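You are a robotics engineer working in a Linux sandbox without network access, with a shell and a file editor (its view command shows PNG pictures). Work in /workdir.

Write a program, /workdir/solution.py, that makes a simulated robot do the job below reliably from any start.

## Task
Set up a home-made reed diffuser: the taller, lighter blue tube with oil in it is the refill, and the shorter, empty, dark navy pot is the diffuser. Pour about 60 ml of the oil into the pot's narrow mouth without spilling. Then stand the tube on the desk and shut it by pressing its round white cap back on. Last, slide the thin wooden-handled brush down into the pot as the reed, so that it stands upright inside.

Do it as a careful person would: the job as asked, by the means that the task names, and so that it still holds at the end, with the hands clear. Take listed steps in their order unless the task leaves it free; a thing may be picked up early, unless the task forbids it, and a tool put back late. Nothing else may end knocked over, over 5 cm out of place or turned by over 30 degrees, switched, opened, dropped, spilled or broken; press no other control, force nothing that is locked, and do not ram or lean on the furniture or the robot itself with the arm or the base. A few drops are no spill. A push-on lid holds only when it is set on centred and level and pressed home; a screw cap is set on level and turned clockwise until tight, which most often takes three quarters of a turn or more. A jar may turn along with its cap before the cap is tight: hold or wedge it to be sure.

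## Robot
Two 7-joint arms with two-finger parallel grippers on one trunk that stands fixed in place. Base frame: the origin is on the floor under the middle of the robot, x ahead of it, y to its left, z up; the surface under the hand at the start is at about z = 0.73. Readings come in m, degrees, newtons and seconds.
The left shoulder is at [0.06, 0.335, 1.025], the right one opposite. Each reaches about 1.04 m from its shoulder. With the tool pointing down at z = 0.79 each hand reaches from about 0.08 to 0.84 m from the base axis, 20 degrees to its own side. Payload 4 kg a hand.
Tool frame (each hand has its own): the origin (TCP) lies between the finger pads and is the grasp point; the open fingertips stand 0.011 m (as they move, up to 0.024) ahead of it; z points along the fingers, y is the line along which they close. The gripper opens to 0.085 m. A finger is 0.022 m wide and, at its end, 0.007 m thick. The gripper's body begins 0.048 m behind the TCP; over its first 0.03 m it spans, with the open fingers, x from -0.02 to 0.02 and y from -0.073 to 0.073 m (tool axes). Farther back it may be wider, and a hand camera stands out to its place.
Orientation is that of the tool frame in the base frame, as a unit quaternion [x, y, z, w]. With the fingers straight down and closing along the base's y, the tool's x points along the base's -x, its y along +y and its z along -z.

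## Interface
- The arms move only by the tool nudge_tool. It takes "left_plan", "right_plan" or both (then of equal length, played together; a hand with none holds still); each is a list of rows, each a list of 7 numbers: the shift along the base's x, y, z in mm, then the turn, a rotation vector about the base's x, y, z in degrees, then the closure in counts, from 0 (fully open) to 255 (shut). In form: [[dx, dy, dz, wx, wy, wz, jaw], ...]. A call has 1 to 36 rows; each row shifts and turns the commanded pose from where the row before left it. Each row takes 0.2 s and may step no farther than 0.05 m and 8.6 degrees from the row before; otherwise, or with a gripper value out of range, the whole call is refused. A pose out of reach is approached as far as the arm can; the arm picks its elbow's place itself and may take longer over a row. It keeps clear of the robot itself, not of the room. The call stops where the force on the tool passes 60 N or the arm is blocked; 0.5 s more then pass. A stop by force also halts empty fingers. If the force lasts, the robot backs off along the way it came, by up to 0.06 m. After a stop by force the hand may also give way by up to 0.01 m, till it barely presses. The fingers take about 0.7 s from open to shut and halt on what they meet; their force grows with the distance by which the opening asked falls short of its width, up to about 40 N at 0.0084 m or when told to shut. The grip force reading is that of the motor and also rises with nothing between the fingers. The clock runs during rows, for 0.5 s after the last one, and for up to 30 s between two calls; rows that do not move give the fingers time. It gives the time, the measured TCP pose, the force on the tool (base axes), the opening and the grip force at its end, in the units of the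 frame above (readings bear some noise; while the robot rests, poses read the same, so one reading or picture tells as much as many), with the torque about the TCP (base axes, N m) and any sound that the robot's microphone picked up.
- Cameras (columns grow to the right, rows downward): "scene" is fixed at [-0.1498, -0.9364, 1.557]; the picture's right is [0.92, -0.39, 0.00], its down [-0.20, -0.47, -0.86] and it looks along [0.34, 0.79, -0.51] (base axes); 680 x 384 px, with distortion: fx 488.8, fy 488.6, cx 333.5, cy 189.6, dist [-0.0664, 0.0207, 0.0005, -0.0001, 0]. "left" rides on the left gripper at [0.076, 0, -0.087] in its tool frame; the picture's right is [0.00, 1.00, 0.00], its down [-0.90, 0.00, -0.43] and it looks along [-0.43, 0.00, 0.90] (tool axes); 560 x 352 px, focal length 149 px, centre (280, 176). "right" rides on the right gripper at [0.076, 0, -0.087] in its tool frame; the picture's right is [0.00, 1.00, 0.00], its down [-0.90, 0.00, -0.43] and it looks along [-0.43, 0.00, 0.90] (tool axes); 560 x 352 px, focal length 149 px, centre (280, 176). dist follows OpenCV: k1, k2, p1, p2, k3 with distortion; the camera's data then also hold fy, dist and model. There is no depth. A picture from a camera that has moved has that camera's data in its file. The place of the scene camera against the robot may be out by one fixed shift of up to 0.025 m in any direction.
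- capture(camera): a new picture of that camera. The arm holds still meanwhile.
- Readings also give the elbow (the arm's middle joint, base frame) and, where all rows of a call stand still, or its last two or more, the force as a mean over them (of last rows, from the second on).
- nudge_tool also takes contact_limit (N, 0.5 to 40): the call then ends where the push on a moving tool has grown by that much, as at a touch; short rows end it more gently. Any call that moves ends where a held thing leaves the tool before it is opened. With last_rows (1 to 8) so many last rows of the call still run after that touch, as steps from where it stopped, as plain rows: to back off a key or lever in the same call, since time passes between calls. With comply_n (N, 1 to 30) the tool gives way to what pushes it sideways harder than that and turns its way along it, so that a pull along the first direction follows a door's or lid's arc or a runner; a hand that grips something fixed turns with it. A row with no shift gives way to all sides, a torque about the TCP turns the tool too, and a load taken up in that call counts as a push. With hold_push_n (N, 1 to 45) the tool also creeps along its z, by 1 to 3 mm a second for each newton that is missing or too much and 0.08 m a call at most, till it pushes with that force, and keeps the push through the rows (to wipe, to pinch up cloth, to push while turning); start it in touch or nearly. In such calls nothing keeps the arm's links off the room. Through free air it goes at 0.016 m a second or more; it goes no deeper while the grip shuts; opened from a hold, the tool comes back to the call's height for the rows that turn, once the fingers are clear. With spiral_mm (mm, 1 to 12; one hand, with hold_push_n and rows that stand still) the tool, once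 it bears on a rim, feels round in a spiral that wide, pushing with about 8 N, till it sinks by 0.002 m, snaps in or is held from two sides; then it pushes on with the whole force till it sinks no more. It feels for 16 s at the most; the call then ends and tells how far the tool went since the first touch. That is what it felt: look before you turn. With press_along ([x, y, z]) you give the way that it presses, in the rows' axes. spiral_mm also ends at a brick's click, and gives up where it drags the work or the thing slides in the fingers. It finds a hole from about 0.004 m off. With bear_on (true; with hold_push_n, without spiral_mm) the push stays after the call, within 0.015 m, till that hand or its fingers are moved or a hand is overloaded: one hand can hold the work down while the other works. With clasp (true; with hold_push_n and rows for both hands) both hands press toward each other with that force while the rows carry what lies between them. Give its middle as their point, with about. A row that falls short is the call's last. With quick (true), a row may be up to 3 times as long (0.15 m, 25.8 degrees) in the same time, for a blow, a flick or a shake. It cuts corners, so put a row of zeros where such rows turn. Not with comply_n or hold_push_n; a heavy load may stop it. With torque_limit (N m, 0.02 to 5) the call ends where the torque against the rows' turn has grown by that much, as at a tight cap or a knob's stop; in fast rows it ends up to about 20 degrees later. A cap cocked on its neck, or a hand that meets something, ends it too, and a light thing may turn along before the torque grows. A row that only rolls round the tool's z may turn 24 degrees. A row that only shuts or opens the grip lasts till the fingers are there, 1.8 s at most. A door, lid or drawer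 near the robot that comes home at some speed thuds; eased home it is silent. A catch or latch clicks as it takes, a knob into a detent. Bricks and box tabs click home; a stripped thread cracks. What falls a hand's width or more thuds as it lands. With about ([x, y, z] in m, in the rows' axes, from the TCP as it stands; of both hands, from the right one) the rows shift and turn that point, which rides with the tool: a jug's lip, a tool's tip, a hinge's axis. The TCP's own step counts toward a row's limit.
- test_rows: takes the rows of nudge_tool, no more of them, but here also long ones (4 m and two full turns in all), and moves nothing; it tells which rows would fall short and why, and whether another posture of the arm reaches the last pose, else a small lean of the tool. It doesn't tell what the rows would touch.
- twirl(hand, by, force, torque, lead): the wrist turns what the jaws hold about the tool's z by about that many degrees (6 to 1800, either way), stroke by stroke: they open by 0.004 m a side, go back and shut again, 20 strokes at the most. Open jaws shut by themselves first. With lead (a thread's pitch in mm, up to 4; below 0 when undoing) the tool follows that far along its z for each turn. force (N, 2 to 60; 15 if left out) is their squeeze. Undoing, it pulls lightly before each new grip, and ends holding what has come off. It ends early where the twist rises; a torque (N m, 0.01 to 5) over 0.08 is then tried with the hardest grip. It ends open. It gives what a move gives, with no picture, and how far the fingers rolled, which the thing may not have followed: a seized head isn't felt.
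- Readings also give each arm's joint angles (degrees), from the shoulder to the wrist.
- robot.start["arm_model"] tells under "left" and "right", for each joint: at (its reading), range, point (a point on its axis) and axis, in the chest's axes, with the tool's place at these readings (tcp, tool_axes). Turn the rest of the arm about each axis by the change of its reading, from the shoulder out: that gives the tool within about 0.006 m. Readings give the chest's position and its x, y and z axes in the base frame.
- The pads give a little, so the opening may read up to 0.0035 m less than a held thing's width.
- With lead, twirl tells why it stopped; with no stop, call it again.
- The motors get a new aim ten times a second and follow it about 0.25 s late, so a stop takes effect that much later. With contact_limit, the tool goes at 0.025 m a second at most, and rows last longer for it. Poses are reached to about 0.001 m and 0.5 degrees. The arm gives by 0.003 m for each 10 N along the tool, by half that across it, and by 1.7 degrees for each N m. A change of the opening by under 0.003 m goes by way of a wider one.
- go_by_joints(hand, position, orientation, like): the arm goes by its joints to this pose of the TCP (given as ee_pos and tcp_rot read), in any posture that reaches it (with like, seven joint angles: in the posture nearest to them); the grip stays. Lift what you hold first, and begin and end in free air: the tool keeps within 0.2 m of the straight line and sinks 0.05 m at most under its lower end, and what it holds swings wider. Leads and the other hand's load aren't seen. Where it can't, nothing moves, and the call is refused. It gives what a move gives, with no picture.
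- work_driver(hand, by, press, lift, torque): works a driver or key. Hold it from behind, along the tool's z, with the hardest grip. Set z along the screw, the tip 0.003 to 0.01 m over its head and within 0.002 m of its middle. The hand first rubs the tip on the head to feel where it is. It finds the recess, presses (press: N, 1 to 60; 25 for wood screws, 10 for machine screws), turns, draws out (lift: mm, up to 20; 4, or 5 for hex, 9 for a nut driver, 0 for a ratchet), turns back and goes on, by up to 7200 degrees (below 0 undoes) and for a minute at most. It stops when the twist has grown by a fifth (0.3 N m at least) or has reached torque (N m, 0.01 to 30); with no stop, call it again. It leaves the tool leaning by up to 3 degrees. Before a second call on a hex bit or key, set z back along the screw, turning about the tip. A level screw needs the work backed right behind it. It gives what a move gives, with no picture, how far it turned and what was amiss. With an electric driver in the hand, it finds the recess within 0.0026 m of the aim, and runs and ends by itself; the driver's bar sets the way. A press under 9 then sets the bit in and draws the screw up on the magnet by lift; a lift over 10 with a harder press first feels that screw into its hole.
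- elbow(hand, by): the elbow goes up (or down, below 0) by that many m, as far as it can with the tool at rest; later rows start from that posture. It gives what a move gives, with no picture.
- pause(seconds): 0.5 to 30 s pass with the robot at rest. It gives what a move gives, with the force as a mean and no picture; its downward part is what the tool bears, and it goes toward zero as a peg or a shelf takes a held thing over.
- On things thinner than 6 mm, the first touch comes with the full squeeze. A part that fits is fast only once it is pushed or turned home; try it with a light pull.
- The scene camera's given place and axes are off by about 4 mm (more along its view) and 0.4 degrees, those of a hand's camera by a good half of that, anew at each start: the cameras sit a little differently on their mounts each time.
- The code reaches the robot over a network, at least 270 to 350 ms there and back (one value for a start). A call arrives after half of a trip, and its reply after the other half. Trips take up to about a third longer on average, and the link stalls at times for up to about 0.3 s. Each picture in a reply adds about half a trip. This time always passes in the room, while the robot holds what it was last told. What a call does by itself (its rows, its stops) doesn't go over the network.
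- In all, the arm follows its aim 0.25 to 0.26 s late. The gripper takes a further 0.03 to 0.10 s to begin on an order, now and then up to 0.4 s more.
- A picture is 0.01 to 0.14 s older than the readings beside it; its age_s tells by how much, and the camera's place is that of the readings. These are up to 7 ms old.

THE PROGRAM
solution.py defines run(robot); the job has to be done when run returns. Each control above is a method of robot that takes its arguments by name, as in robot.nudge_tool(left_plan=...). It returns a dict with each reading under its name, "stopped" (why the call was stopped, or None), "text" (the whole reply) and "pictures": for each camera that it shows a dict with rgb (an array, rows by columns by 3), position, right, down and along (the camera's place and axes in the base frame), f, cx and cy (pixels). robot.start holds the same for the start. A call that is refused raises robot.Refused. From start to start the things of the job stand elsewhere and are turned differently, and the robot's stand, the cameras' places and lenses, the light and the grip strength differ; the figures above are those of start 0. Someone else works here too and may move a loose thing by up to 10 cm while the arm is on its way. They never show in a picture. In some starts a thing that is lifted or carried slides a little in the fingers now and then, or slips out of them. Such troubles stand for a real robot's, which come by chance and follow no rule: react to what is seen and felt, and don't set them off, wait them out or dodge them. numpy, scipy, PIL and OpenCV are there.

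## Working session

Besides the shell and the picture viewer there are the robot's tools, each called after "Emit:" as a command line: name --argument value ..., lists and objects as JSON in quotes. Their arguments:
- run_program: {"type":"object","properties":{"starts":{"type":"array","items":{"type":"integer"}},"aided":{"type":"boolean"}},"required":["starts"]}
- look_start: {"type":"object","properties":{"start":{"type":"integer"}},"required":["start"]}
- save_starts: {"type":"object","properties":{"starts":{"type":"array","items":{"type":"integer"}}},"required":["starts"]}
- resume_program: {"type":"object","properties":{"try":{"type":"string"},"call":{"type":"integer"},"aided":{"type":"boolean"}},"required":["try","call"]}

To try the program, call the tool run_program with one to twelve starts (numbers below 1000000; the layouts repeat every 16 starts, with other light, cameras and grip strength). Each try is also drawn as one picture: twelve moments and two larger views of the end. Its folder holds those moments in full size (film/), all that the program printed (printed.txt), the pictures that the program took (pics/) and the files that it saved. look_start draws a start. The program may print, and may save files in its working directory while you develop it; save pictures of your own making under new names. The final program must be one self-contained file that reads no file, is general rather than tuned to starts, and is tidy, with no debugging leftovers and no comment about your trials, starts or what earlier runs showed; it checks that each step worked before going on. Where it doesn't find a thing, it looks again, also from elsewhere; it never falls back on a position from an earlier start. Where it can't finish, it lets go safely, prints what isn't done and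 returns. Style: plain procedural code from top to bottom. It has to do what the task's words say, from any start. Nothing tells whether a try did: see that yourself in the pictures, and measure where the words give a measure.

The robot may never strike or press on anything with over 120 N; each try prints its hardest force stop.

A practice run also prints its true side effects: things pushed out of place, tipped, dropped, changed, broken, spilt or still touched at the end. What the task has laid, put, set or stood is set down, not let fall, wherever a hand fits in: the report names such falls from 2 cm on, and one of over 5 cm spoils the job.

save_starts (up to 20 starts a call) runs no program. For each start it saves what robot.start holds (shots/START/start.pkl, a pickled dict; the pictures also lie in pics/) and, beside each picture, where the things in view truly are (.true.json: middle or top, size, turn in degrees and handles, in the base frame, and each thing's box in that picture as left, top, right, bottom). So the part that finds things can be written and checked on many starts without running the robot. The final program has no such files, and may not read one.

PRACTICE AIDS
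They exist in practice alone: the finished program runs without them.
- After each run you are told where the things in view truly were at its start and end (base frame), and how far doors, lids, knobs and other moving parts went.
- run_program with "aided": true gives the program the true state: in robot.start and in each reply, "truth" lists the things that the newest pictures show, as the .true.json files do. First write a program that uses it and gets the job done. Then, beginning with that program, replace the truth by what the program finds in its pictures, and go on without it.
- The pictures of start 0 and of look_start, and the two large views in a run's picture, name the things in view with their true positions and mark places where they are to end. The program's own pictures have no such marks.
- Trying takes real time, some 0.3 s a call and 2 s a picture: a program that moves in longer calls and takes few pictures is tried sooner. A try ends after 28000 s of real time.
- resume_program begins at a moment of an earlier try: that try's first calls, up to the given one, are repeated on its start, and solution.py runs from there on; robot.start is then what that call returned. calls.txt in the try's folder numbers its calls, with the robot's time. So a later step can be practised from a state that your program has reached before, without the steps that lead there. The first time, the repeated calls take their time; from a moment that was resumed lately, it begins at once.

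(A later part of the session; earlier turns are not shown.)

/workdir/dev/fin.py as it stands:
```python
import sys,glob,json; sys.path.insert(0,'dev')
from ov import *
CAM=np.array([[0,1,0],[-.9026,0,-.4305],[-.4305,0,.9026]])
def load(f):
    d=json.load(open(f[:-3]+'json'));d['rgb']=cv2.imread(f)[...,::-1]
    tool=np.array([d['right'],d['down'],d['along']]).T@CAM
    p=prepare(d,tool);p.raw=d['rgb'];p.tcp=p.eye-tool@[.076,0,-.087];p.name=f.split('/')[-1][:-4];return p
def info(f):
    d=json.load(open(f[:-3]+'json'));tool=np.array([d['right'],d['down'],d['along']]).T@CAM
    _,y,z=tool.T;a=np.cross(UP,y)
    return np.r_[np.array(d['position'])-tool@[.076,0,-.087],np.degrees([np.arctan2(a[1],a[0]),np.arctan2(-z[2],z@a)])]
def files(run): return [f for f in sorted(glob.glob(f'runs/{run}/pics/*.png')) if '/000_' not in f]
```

Emit:
run_program --starts '[101,102,103,104,105,106,107,108,109,110,111,112]'

```text
start 101: the program ran to its end; ended at 349 s after 138 calls; force stops 0; side effects: none; picture: runs/048_start101/film.png
truly, at the start (base frame, m): ball tube middle [0.417, -0.045, 0.797], turned -155.0 degrees; brush pot middle [0.52, 0.017, 0.785], turned 85.0 degrees; dusting brush middle [0.4, -0.222, 0.734], turned -180.0 degrees; brush pot top [0.52, 0.017, 0.736], turned 85.0 degrees; ball tube cap middle [0.35, -0.15, 0.741], turned 180.0 degrees; sponge middle [0.545, 0.13, 0.746]; mug middle [0.57, 0.3, 0.777], turned -140.0 degrees; table tennis ball middle [0.585, -0.18, 0.754], turned 179.0 degrees; table tennis ball middle [0.57, -0.115, 0.754], turned -15.0 degrees
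truly, at the end (base frame, m): ball tube middle [0.378, 0.018, 0.797], turned -155.0 degrees; brush pot middle [0.52, 0.017, 0.785], turned 85.0 degrees; dusting brush middle [0.52, -0.003, 0.834], turned 179.0 degrees; brush pot top [0.52, 0.017, 0.736], turned 85.0 degrees; mug middle [0.57, 0.3, 0.777], turned -140.0 degrees; table tennis ball middle [0.585, -0.18, 0.754], turned 179.0 degrees; usb stick middle [0.586, -0.325, 0.734], turned -110.0 degrees; cracked ball middle [0.646, -0.197, 0.751], turned -83.0 degrees; sponge middle [0.545, 0.13, 0.746]; table tennis ball middle [0.57, -0.115, 0.754], turned -15.0 degrees; ball tube cap middle [0.378, 0.018, 0.868], turned 180.0 degrees; table tennis ball middle [0.64, -0.125, 0.754], turned 82.0 degrees; ball tray middle [0.61, -0.13, 0.746], turned 180.0 degrees; table tennis ball middle [0.598, -0.07, 0.754], turned -112.0 degrees; plastic tub middle [0.817, 0.012, 0.956], turned 180.0 degrees; table tennis ball middle [0.65, -0.065, 0.754], turned 151.0 degrees

start 102: the program ran to its end; ended at 354 s after 136 calls; force stops 0; side effects: none; picture: runs/048_start102/film.png
truly, at the start (base frame, m): ball tube middle [0.376, -0.015, 0.797], turned 63.0 degrees; brush pot middle [0.279, 0.028, 0.785], turned 151.0 degrees; dusting brush middle [0.4, -0.222, 0.734], turned -180.0 degrees; brush pot top [0.279, 0.028, 0.736], turned 151.0 degrees; usb stick middle [0.586, -0.325, 0.734], turned -110.0 degrees; table tennis ball middle [0.585, -0.18, 0.754], turned 179.0 degrees; ball tube cap middle [0.35, -0.15, 0.741], turned 180.0 degrees; table tennis ball middle [0.57, -0.115, 0.754], turned -15.0 degrees; cracked ball middle [0.646, -0.197, 0.751], turned -83.0 degrees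; sponge middle [0.545, 0.13, 0.746]; ball tray middle [0.61, -0.13, 0.746], turned 180.0 degrees; table tennis ball middle [0.64, -0.125, 0.754], turned 82.0 degrees; mug middle [0.57, 0.3, 0.777], turned -140.0 degrees; table tennis ball middle [0.598, -0.07, 0.754], turned -112.0 degrees; table tennis ball middle [0.65, -0.065, 0.754], turned 151.0 degrees
truly, at the end (base frame, m): ball tube middle [0.419, 0.021, 0.797], turned 63.0 degrees; brush pot middle [0.279, 0.028, 0.785], turned 151.0 degrees; dusting brush middle [0.289, 0.012, 0.832], turned -145.0 degrees; brush pot top [0.279, 0.028, 0.736], turned 151.0 degrees; mug middle [0.57, 0.3, 0.777], turned -140.0 degrees; table tennis ball middle [0.585, -0.18, 0.754], turned 179.0 degrees; usb stick middle [0.586, -0.325, 0.734], turned -110.0 degrees; cracked ball middle [0.646, -0.197, 0.751], turned -83.0 degrees; ball tube cap middle [0.419, 0.021, 0.868], turned 180.0 degrees; sponge middle [0.545, 0.13, 0.746]; table tennis ball middle [0.57, -0.115, 0.754], turned -15.0 degrees; table tennis ball middle [0.64, -0.125, 0.754], turned 82.0 degrees; ball tray middle [0.61, -0.13, 0.746], turned 180.0 degrees; table tennis ball middle [0.598, -0.07, 0.754], turned -112.0 degrees; plastic tub middle [0.817, 0.012, 0.956], turned 180.0 degrees; table tennis ball middle [0.65, -0.065, 0.754], turned 151.0 degrees
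truly, parts that move: top pedestal drawer slides from 0 (shut) to 455 (open) mm: 0 at the start, 0 to 0 on the way, 0 at the end

start 103: the program ran to its end; ended at 352 s after 140 calls; force stops 0; side effects: none; picture: runs/048_start103/film.png
truly, at the start (base frame, m): ball tube middle [0.447, -0.066, 0.797], turned -112.0 degrees; brush pot middle [0.481, 0.093, 0.785], turned -67.0 degrees; dusting brush middle [0.45, -0.222, 0.734], turned -180.0 degrees; brush pot top [0.481, 0.093, 0.736], turned -67.0 degrees; ball tube cap middle [0.4, -0.15, 0.741], turned 180.0 degrees; sponge middle [0.595, 0.13, 0.746]; mug middle [0.62, 0.3, 0.777], turned -140.0 degrees
truly, at the end (base frame, m): ball tube middle [0.375, -0.011, 0.797], turned -112.0 degrees; brush pot middle [0.481, 0.093, 0.785], turned -67.0 degrees; dusting brush middle [0.491, 0.076, 0.834], turned -150.0 degrees; brush pot top [0.481, 0.093, 0.736], turned -67.0 degrees; mug middle [0.62, 0.3, 0.777], turned -140.0 degrees; table tennis ball middle [0.635, -0.18, 0.754], turned 179.0 degrees; usb stick middle [0.636, -0.325, 0.734], turned -110.0 degrees; cracked ball middle [0.696, -0.197, 0.751], turned -83.0 degrees; sponge middle [0.595, 0.13, 0.746]; table tennis ball middle [0.62, -0.115, 0.754], turned -15.0 degrees; ball tube cap middle [0.375, -0.011, 0.869], turned -180.0 degrees; table tennis ball middle [0.69, -0.125, 0.754], turned 82.0 degrees; ball tray middle [0.66, -0.13, 0.746], turned 180.0 degrees; table tennis ball middle [0.648, -0.07, 0.754], turned -112.0 degrees; table tennis ball middle [0.7, -0.065, 0.754], turned 151.0 degrees

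start 104: the program ran to its end; ended at 347 s after 136 calls; force stops 0; side effects: none; picture: runs/048_start104/film.png
truly, at the start (base frame, m): ball tube middle [0.457, -0.074, 0.797], turned 124.0 degrees; brush pot middle [0.409, 0.01, 0.785], turned 139.0 degrees; dusting brush middle [0.4, -0.222, 0.734], turned -180.0 degrees; brush pot top [0.409, 0.01, 0.736], turned 139.0 degrees; ball tube cap middle [0.35, -0.15, 0.741], turned 180.0 degrees; sponge middle [0.545, 0.13, 0.746]
truly, at the end (base frame, m): ball tube middle [0.487, -0.089, 0.797], turned 123.0 degrees; brush pot middle [0.409, 0.01, 0.785], turned 139.0 degrees; dusting brush middle [0.392, 0.001, 0.834], turned 119.0 degrees; brush pot top [0.409, 0.01, 0.736], turned 139.0 degrees; ball tube cap middle [0.487, -0.089, 0.869], turned 180.0 degrees; mug middle [0.57, 0.3, 0.777], turned -140.0 degrees; table tennis ball middle [0.585, -0.18, 0.754], turned 179.0 degrees; usb stick middle [0.586, -0.325, 0.734], turned -110.0 degrees; cracked ball middle [0.646, -0.197, 0.751], turned -83.0 degrees; sponge middle [0.545, 0.13, 0.746]; table tennis ball middle [0.57, -0.115, 0.754], turned -15.0 degrees; table tennis ball middle [0.64, -0.125, 0.754], turned 82.0 degrees; ball tray middle [0.61, -0.13, 0.746], turned 180.0 degrees; table tennis ball middle [0.598, -0.07, 0.754], turned -112.0 degrees; plastic tub middle [0.817, 0.012, 0.956], turned 180.0 degrees; table tennis ball middle [0.65, -0.065, 0.754], turned 151.0 degrees

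start 105: the program ran to its end; ended at 427 s after 167 calls; force stops 0; side effects: none; picture: runs/048_start105/film.png
truly, at the start (base frame, m): ball tube middle [0.456, -0.059, 0.797], turned -24.0 degrees; brush pot middle [0.567, -0.033, 0.785], turned -17.0 degrees; dusting brush middle [0.45, -0.272, 0.734], turned -180.0 degrees; brush pot top [0.567, -0.033, 0.736], turned -17.0 degrees; sponge middle [0.595, 0.08, 0.746]; mug middle [0.62, 0.25, 0.777], turned -140.0 degrees; ball tube cap middle [0.4, -0.2, 0.741], turned 180.0 degrees
truly, at the end (base frame, m): ball tube middle [0.442, -0.005, 0.797], turned -22.0 degrees; brush pot middle [0.567, -0.033, 0.785], turned -17.0 degrees; dusting brush middle [0.568, -0.053, 0.834], turned -178.0 degrees; brush pot top [0.567, -0.033, 0.736], turned -17.0 degrees; mug middle [0.62, 0.25, 0.777], turned -140.0 degrees; table tennis ball middle [0.635, -0.23, 0.754], turned 179.0 degrees; table tennis ball middle [0.62, -0.165, 0.754], turned -15.0 degrees; cracked ball middle [0.696, -0.247, 0.751], turned -83.0 degrees; usb stick middle [0.636, -0.375, 0.734], turned -110.0 degrees; ball tube cap middle [0.442, -0.005, 0.868], turned -180.0 degrees; table tennis ball middle [0.69, -0.175, 0.754], turned 82.0 degrees; ball tray middle [0.66, -0.18, 0.746], turned 180.0 degrees; table tennis ball middle [0.648, -0.12, 0.754], turned -112.0 degrees; sponge middle [0.595, 0.08, 0.746]; table tennis ball middle [0.7, -0.115, 0.754], turned 151.0 degrees

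start 106: the program ran to its end; ended at 368 s after 138 calls; force stops 0; side effects: none; picture: runs/048_start106/film.png
truly, at the start (base frame, m): ball tube middle [0.398, -0.071, 0.797], turned 34.0 degrees; brush pot middle [0.34, 0.163, 0.785], turned 102.0 degrees; dusting brush middle [0.4, -0.222, 0.734], turned -180.0 degrees; brush pot top [0.34, 0.163, 0.736], turned 102.0 degrees; sponge middle [0.545, 0.13, 0.746]; mug middle [0.57, 0.3, 0.777], turned -140.0 degrees; ball tube cap middle [0.35, -0.15, 0.741], turned 180.0 degrees; table tennis ball middle [0.598, -0.07, 0.754], turned -112.0 degrees; plastic tub middle [0.817, 0.012, 0.956], turned -180.0 degrees; table tennis ball middle [0.585, -0.18, 0.754], turned 179.0 degrees
truly, at the end (base frame, m): ball tube middle [0.402, 0.022, 0.797], turned 35.0 degrees; brush pot middle [0.34, 0.163, 0.785], turned 102.0 degrees; dusting brush middle [0.329, 0.147, 0.833], turned 152.0 degrees; brush pot top [0.34, 0.163, 0.736], turned 102.0 degrees; mug middle [0.57, 0.3, 0.777], turned -140.0 degrees; table tennis ball middle [0.585, -0.18, 0.754], turned 179.0 degrees; usb stick middle [0.586, -0.325, 0.734], turned -110.0 degrees; cracked ball middle [0.646, -0.197, 0.751], turned -83.0 degrees; ball tube cap middle [0.402, 0.022, 0.868], turned 180.0 degrees; sponge middle [0.545, 0.13, 0.746]; table tennis ball middle [0.57, -0.115, 0.754], turned -15.0 degrees; table tennis ball middle [0.64, -0.125, 0.754], turned 82.0 degrees; ball tray middle [0.61, -0.13, 0.746], turned -180.0 degrees; table tennis ball middle [0.598, -0.07, 0.754], turned -112.0 degrees; plastic tub middle [0.817, 0.012, 0.956], turned -180.0 degrees; table tennis ball middle [0.65, -0.065, 0.754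], turned 151.0 degrees

start 107: the program ran to its end; ended at 355 s after 140 calls; force stops 0; side effects: none; picture: runs/048_start107/film.png
truly, at the start (base frame, m): ball tube middle [0.505, -0.055, 0.797], turned -123.0 degrees; brush pot middle [0.396, -0.064, 0.785], turned 132.0 degrees; dusting brush middle [0.45, -0.272, 0.734], turned -180.0 degrees; ball tube cap middle [0.4, -0.2, 0.741], turned 180.0 degrees
truly, at the end (base frame, m): ball tube middle [0.529, -0.05, 0.797], turned -123.0 degrees; brush pot middle [0.396, -0.064, 0.785], turned 132.0 degrees; dusting brush middle [0.401, -0.083, 0.833], turned -167.0 degrees; brush pot top [0.396, -0.064, 0.736], turned 132.0 degrees; ball tube cap middle [0.528, -0.05, 0.869], turned 179.0 degrees; mug middle [0.62, 0.25, 0.777], turned -140.0 degrees; table tennis ball middle [0.635, -0.23, 0.754], turned 179.0 degrees; table tennis ball middle [0.62, -0.165, 0.754], turned -15.0 degrees; usb stick middle [0.636, -0.375, 0.734], turned -110.0 degrees; cracked ball middle [0.696, -0.247, 0.751], turned -83.0 degrees; table tennis ball middle [0.69, -0.175, 0.754], turned 82.0 degrees; ball tray middle [0.66, -0.18, 0.746], turned -180.0 degrees; table tennis ball middle [0.648, -0.12, 0.754], turned -112.0 degrees; sponge middle [0.595, 0.08, 0.746]; table tennis ball middle [0.7, -0.115, 0.754], turned 151.0 degrees; plastic tub middle [0.867, -0.038, 0.956], turned -180.0 degrees

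start 108: the program ran to its end; ended at 449 s after 171 calls; force stops 0; side effects: none; picture: runs/048_start108/film.png
truly, at the start (base frame, m): ball tube middle [0.495, -0.145, 0.797], turned -85.0 degrees; brush pot middle [0.364, -0.116, 0.785], turned -39.0 degrees; dusting brush middle [0.4, -0.272, 0.734], turned -180.0 degrees; brush pot top [0.364, -0.116, 0.736], turned -39.0 degrees; plastic tub middle [0.817, -0.038, 0.956], turned -180.0 degrees; usb stick middle [0.586, -0.375, 0.734], turned -110.0 degrees; sponge middle [0.545, 0.08, 0.746]
truly, at the end (base frame, m): ball tube middle [0.496, -0.099, 0.797], turned -86.0 degrees; brush pot middle [0.364, -0.116, 0.785], turned -39.0 degrees; dusting brush middle [0.368, -0.097, 0.834], turned -13.0 degrees; brush pot top [0.364, -0.116, 0.736], turned -39.0 degrees; ball tube cap middle [0.496, -0.099, 0.868], turned -180.0 degrees; mug middle [0.57, 0.25, 0.777], turned -140.0 degrees; table tennis ball middle [0.585, -0.23, 0.754], turned 179.0 degrees; cracked ball middle [0.646, -0.247, 0.751], turned -83.0 degrees; table tennis ball middle [0.57, -0.165, 0.754], turned -15.0 degrees; usb stick middle [0.586, -0.375, 0.734], turned -110.0 degrees; table tennis ball middle [0.64, -0.175, 0.754], turned 82.0 degrees; ball tray middle [0.61, -0.18, 0.746], turned -180.0 degrees; table tennis ball middle [0.598, -0.12, 0.754], turned -112.0 degrees; table tennis ball middle [0.65, -0.115, 0.754], turned 151.0 degrees; plastic tub middle [0.817, -0.038, 0.956], turned -180.0 degrees; sponge middle [0.545, 0.08, 0.746]
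truly, parts that move: top pedestal drawer slides from 0 (shut) to 455 (open) mm: 0 at the start, 0 to 0 on the way, 0 at the end

start 109: the program ran to its end; ended at 451 s after 174 calls; force stops 0; side effects: none; picture: runs/048_start109/film.png
truly, at the start (base frame, m): ball tube middle [0.394, 0.042, 0.797], turned -61.0 degrees; brush pot middle [0.41, 0.336, 0.785], turned -92.0 degrees; dusting brush middle [0.4, -0.172, 0.734], turned -180.0 degrees; brush pot top [0.41, 0.336, 0.736], turned -92.0 degrees; mug middle [0.57, 0.35, 0.777], turned -140.0 degrees; sponge middle [0.545, 0.18, 0.746]; ball tube cap middle [0.35, -0.1, 0.741], turned 180.0 degrees; table tennis ball middle [0.57, -0.065, 0.754], turned -15.0 degrees; table tennis ball middle [0.598, -0.02, 0.754], turned -112.0 degrees; table tennis ball middle [0.585, -0.13, 0.754], turned 179.0 degrees
truly, at the end (base frame, m): ball tube middle [0.427, 0.076, 0.797], turned -53.0 degrees; brush pot middle [0.41, 0.336, 0.785], turned -92.0 degrees; dusting brush middle [0.407, 0.317, 0.833], turned 166.0 degrees; brush pot top [0.41, 0.336, 0.736], turned -92.0 degrees; mug middle [0.57, 0.35, 0.777], turned -140.0 degrees; ball tube cap middle [0.427, 0.076, 0.869], turned -180.0 degrees; usb stick middle [0.586, -0.275, 0.734], turned -110.0 degrees; sponge middle [0.545, 0.18, 0.746]; table tennis ball middle [0.585, -0.13, 0.754], turned 179.0 degrees; cracked ball middle [0.646, -0.147, 0.751], turned -83.0 degrees; plastic tub middle [0.817, 0.062, 0.956], turned -180.0 degrees; table tennis ball middle [0.57, -0.065, 0.754], turned -15.0 degrees; table tennis ball middle [0.64, -0.075, 0.754], turned 82.0 degrees; ball tray middle [0.61, -0.08, 0.746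], turned -180.0 degrees; gamepad plug middle [0.673, -0.511, 0.742], turned 13.0 degrees; wooden riser middle [0.817, 0.062, 0.809], turned -180.0 degrees
While pouring the oil and standing the tube on the desk: the tube has slipped in the fingers.

start 110: the program ran to its end; ended at 368 s after 144 calls; force stops 0; side effects: none; picture: runs/048_start110/film.png
truly, at the start (base frame, m): ball tube middle [0.489, -0.12, 0.797], turned -121.0 degrees; brush pot middle [0.347, 0.058, 0.785], turned -38.0 degrees; dusting brush middle [0.4, -0.222, 0.734], turned -180.0 degrees; brush pot top [0.347, 0.058, 0.736], turned -38.0 degrees; sponge middle [0.545, 0.13, 0.746]; table tennis ball middle [0.598, -0.07, 0.754], turned -112.0 degrees; mug middle [0.57, 0.3, 0.777], turned -140.0 degrees; table tennis ball middle [0.57, -0.115, 0.754], turned -15.0 degrees; plastic tub middle [0.817, 0.012, 0.956], turned 180.0 degrees; table tennis ball middle [0.65, -0.065, 0.754], turned 151.0 degrees; ball tube cap middle [0.35, -0.15, 0.741], turned 180.0 degrees; table tennis ball middle [0.64, -0.125, 0.754], turned 82.0 degrees; ball tray middle [0.61, -0.13, 0.746], turned 180.0 degrees; table tennis ball middle [0.585, -0.18, 0.754], turned 179.0 degrees; wooden riser middle [0.817, 0.012, 0.809], turned 180.0 degrees
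truly, at the end (base frame, m): ball tube middle [0.491, -0.049, 0.797], turned -121.0 degrees; brush pot middle [0.347, 0.058, 0.785], turned -38.0 degrees; dusting brush middle [0.354, 0.04, 0.833], turned -164.0 degrees; brush pot top [0.347, 0.058, 0.736], turned -38.0 degrees; mug middle [0.57, 0.3, 0.777], turned -140.0 degrees; ball tube cap middle [0.491, -0.049, 0.868], turned 180.0 degrees; table tennis ball middle [0.585, -0.18, 0.754], turned 179.0 degrees; usb stick middle [0.586, -0.325, 0.734], turned -110.0 degrees; cracked ball middle [0.646, -0.197, 0.751], turned -83.0 degrees; sponge middle [0.545, 0.13, 0.746]; table tennis ball middle [0.57, -0.115, 0.754], turned -15.0 degrees; table tennis ball middle [0.64, -0.125, 0.754], turned 82.0 degrees; ball tray middle [0.61, -0.13, 0.746], turned 180.0 degrees; table tennis ball middle [0.598, -0.07, 0.754], turned -112.0 degrees; table tennis ball middle [0.65, -0.065, 0.754], turned 151.0 degrees

start 111: the program ran to its end; ended at 390 s after 148 calls; force stops 0; side effects: none; picture: runs/048_start111/film.png
truly, at the start (base frame, m): ball tube middle [0.489, -0.079, 0.797], turned -66.0 degrees; brush pot middle [0.45, 0.331, 0.785], turned -114.0 degrees; dusting brush middle [0.4, -0.222, 0.734], turned -180.0 degrees; brush pot top [0.45, 0.331, 0.736], turned -114.0 degrees; mug middle [0.57, 0.3, 0.777], turned -140.0 degrees; sponge middle [0.545, 0.13, 0.746]; ball tube cap middle [0.35, -0.15, 0.741], turned 180.0 degrees
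truly, at the end (base frame, m): ball tube middle [0.471, -0.011, 0.797], turned -67.0 degrees; brush pot middle [0.45, 0.331, 0.785], turned -114.0 degrees; dusting brush middle [0.446, 0.312, 0.834], turned 163.0 degrees; brush pot top [0.45, 0.331, 0.736], turned -114.0 degrees; mug middle [0.57, 0.3, 0.777], turned -140.0 degrees; table tennis ball middle [0.585, -0.18, 0.754], turned 179.0 degrees; usb stick middle [0.586, -0.325, 0.734], turned -110.0 degrees; ball tube cap middle [0.471, -0.012, 0.869], turned -180.0 degrees; cracked ball middle [0.646, -0.197, 0.751], turned -83.0 degrees; sponge middle [0.545, 0.13, 0.746]; table tennis ball middle [0.57, -0.115, 0.754], turned -15.0 degrees; table tennis ball middle [0.64, -0.125, 0.754], turned 82.0 degrees; ball tray middle [0.61, -0.13, 0.746], turned -180.0 degrees; table tennis ball middle [0.598, -0.07, 0.754], turned -112.0 degrees; plastic tub middle [0.817, 0.012, 0.956], turned -180.0 degrees; table tennis ball middle [0.65, -0.065, 0.754], turned 151.0 degrees

start 112: the program ran to its end; ended at 564 s after 217 calls; force stops 0; side effects: none; picture: runs/048_start112/film.png
truly, at the start (base frame, m): ball tube middle [0.44, -0.068, 0.797], turned 120.0 degrees; brush pot middle [0.303, 0.355, 0.785], turned -98.0 degrees; dusting brush middle [0.4, -0.222, 0.734], turned -180.0 degrees; brush pot top [0.303, 0.355, 0.736], turned -98.0 degrees; ball tube cap middle [0.35, -0.15, 0.741], turned 180.0 degrees; mug middle [0.57, 0.3, 0.777], turned -140.0 degrees; sponge middle [0.545, 0.13, 0.746]; table tennis ball middle [0.585, -0.18, 0.754], turned 179.0 degrees; table tennis ball middle [0.57, -0.115, 0.754], turned -15.0 degrees; table tennis ball middle [0.598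, -0.07, 0.754], turned -112.0 degrees; cracked ball middle [0.646, -0.197, 0.751], turned -83.0 degrees; table tennis ball middle [0.64, -0.125, 0.754], turned 82.0 degrees; ball tray middle [0.61, -0.13, 0.746], turned 180.0 degrees
truly, at the end (base frame, m): ball tube middle [0.473, -0.018, 0.797], turned 113.0 degrees; brush pot middle [0.303, 0.355, 0.785], turned -98.0 degrees; dusting brush middle [0.309, 0.336, 0.833], turned -162.0 degrees; brush pot top [0.303, 0.355, 0.736], turned -98.0 degrees; mug middle [0.57, 0.3, 0.777], turned -140.0 degrees; ball tube cap middle [0.474, -0.018, 0.869], turned -180.0 degrees; table tennis ball middle [0.585, -0.18, 0.754], turned 179.0 degrees; usb stick middle [0.586, -0.325, 0.734], turned -110.0 degrees; cracked ball middle [0.646, -0.197, 0.751], turned -83.0 degrees; sponge middle [0.545, 0.13, 0.746]; table tennis ball middle [0.57, -0.115, 0.754], turned -15.0 degrees; table tennis ball middle [0.64, -0.125, 0.754], turned 82.0 degrees; ball tray middle [0.61, -0.13, 0.746], turned 180.0 degrees; table tennis ball middle [0.598, -0.07, 0.754], turned -112.0 degrees; table tennis ball middle [0.65, -0.065, 0.754], turned 151.0 degrees
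While pouring the oil and standing the tube on the desk: the tube has slipped in the fingers.
While bringing the brush to the pot: a move was stopped in row 5 (left hand): the held thing left the tool; the commanded pose is now the measured one.
While standing the brush in the pot: the brush does not stand in the pot.
```

```bash
cd /workdir; cat dev/chk.py; python dev/chk.py 048
```

```text
import sys; sys.path.insert(0,'dev')
from fin import *
T=[]
for d in sorted(glob.glob(f'runs/{sys.argv[1]}_start*')):
    run=d[5:];F=files(run);I=np.array([info(f) for f in F])
    V=[load(f) for f in F[:4]];pot=search(V,'pot')[0]
    # last picture of the pour: hand pitched over the pot
    lip=I[:,:2]+.06*level(I[:,3])[:,:2]
    k=[i for i in range(len(F)) if .82<I[i,2]<.88 and I[i,4]>70 and np.linalg.norm(lip[i]-pot)<.04]
    p=load(F[k[-1]]);g=above(pot,.11)
    for dx in (0,.008,-.008):
        try: top=measure_top(p,'pot',g+[0,dx,0]);break
        except Trouble: pass
    ml=measure_oil(p,'pot',top,level_axes(p))
    calls=open(d+'/calls.txt').read()
    print(run,p.name,'pot ml',ml and round(ml,1),'pauses',calls.count('pause'))
    ax=level_axes(p);pts=top+arc(BORE['pot'],70)[0][::6]@ax.T-(HEIGHT['pot']-FLOOR-(ml or 0)/1e6/np.pi/BORE['pot']**2)*UP
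    T.append(tile(p,project(p,pts),f'{run} {ml or 0:.0f} ml',size=300,half=35))
sheet(T)
048_start101 053_left pot ml 63.7 pauses 2
048_start102 053_right pot ml 58.8 pauses 2
048_start103 057_left pot ml 54.0 pauses 2
048_start104 053_right pot ml 56.0 pauses 2
048_start105 053_left pot ml 61.6 pauses 2
048_start106 056_right pot ml 62.7 pauses 2
048_start107 055_right pot ml 61.2 pauses 2
048_start108 056_left pot ml 64.3 pauses 2
048_start109 096_left pot ml 61.0 pauses 2
048_start110 059_left pot ml 57.2 pauses 2
048_start111 061_left pot ml 58.9 pauses 2
048_start112 101_left pot ml 62.6 pauses 2
```

View /workdir/dev/v.png

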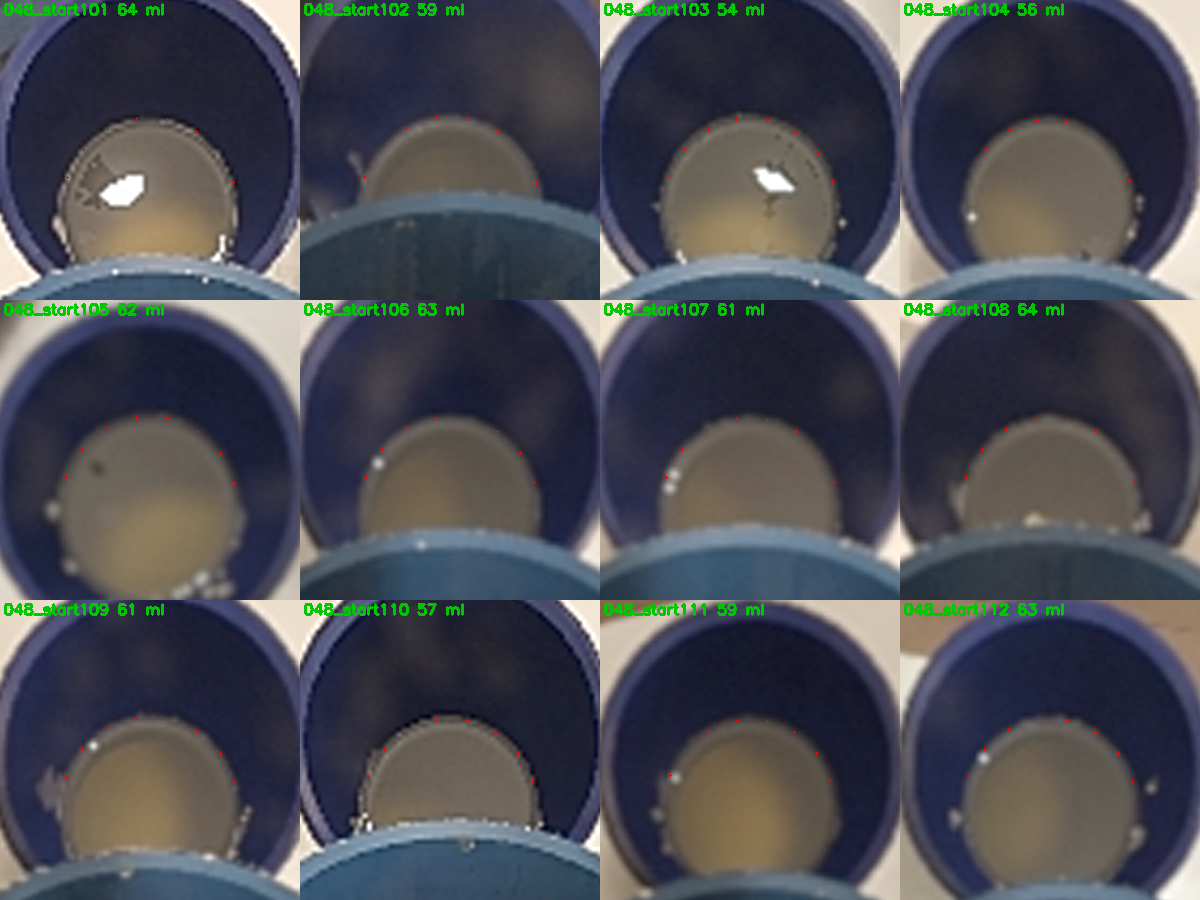

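View /workdir/runs/048_start112/film.png

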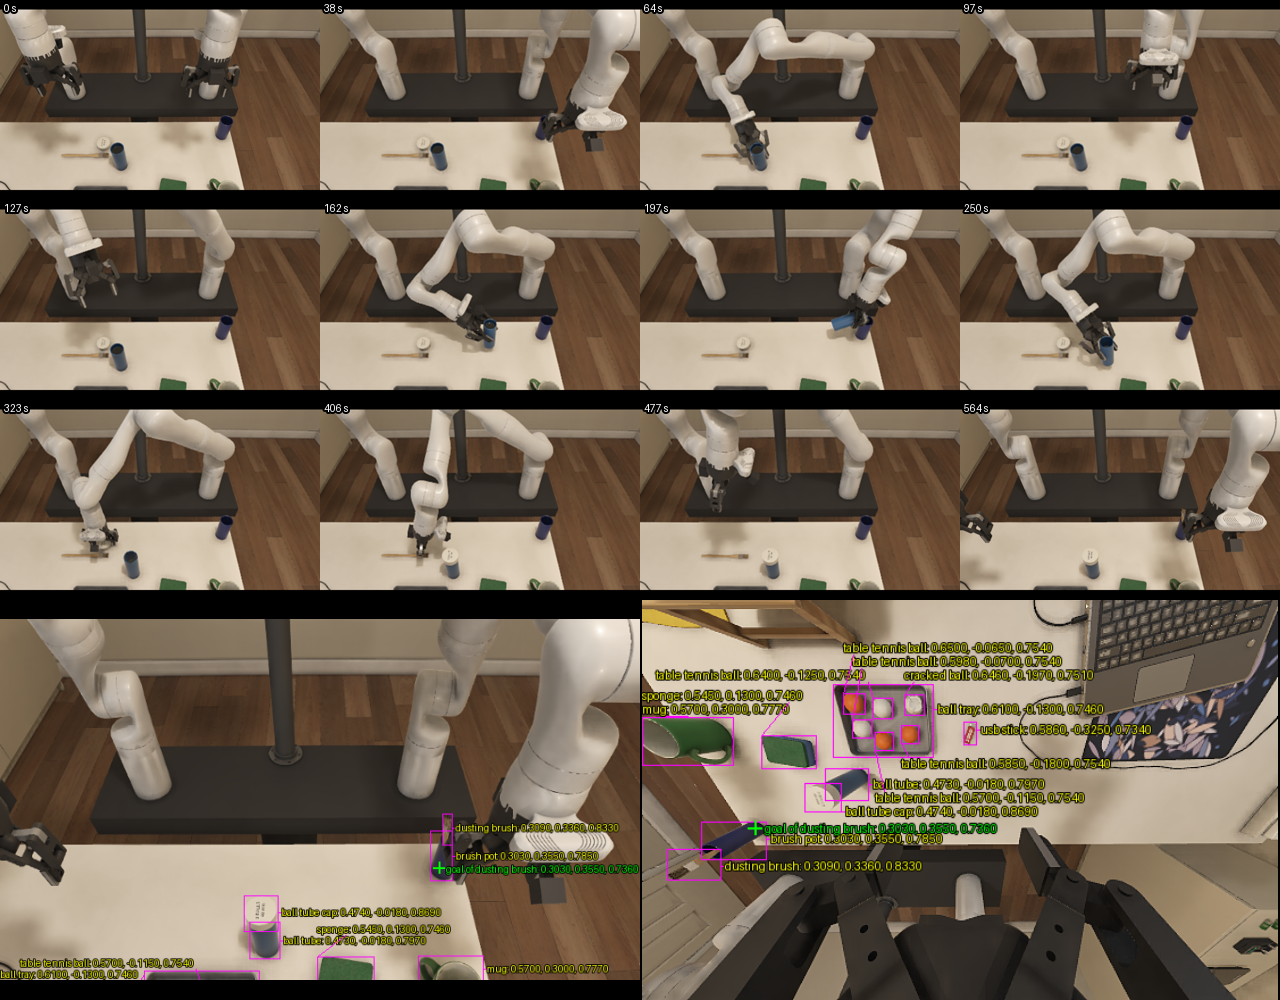

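```bash
cd /workdir; ls runs/048_start101/film | tail -5; python - <<'EOF'
import glob,cv2,numpy as np
T=[]
for d in sorted(glob.glob('runs/048_start*')):
    im=cv2.imread(d+'/film.png')[620:980,0:640]
    im=cv2.resize(im,(533,300),interpolation=cv2.INTER_AREA)
    cv2.putText(im,d[-3:],(5,20),0,.7,(0,255,0),2);T.append(im)
cv2.imwrite('dev/ends048.png',np.vstack([np.hstack(T[i:i+3]) for i in range(0,12,3)]))
EOF
```

```text
07_180s.png
08_218s.png
09_262s.png
10_309s.png
11_349s.png
```

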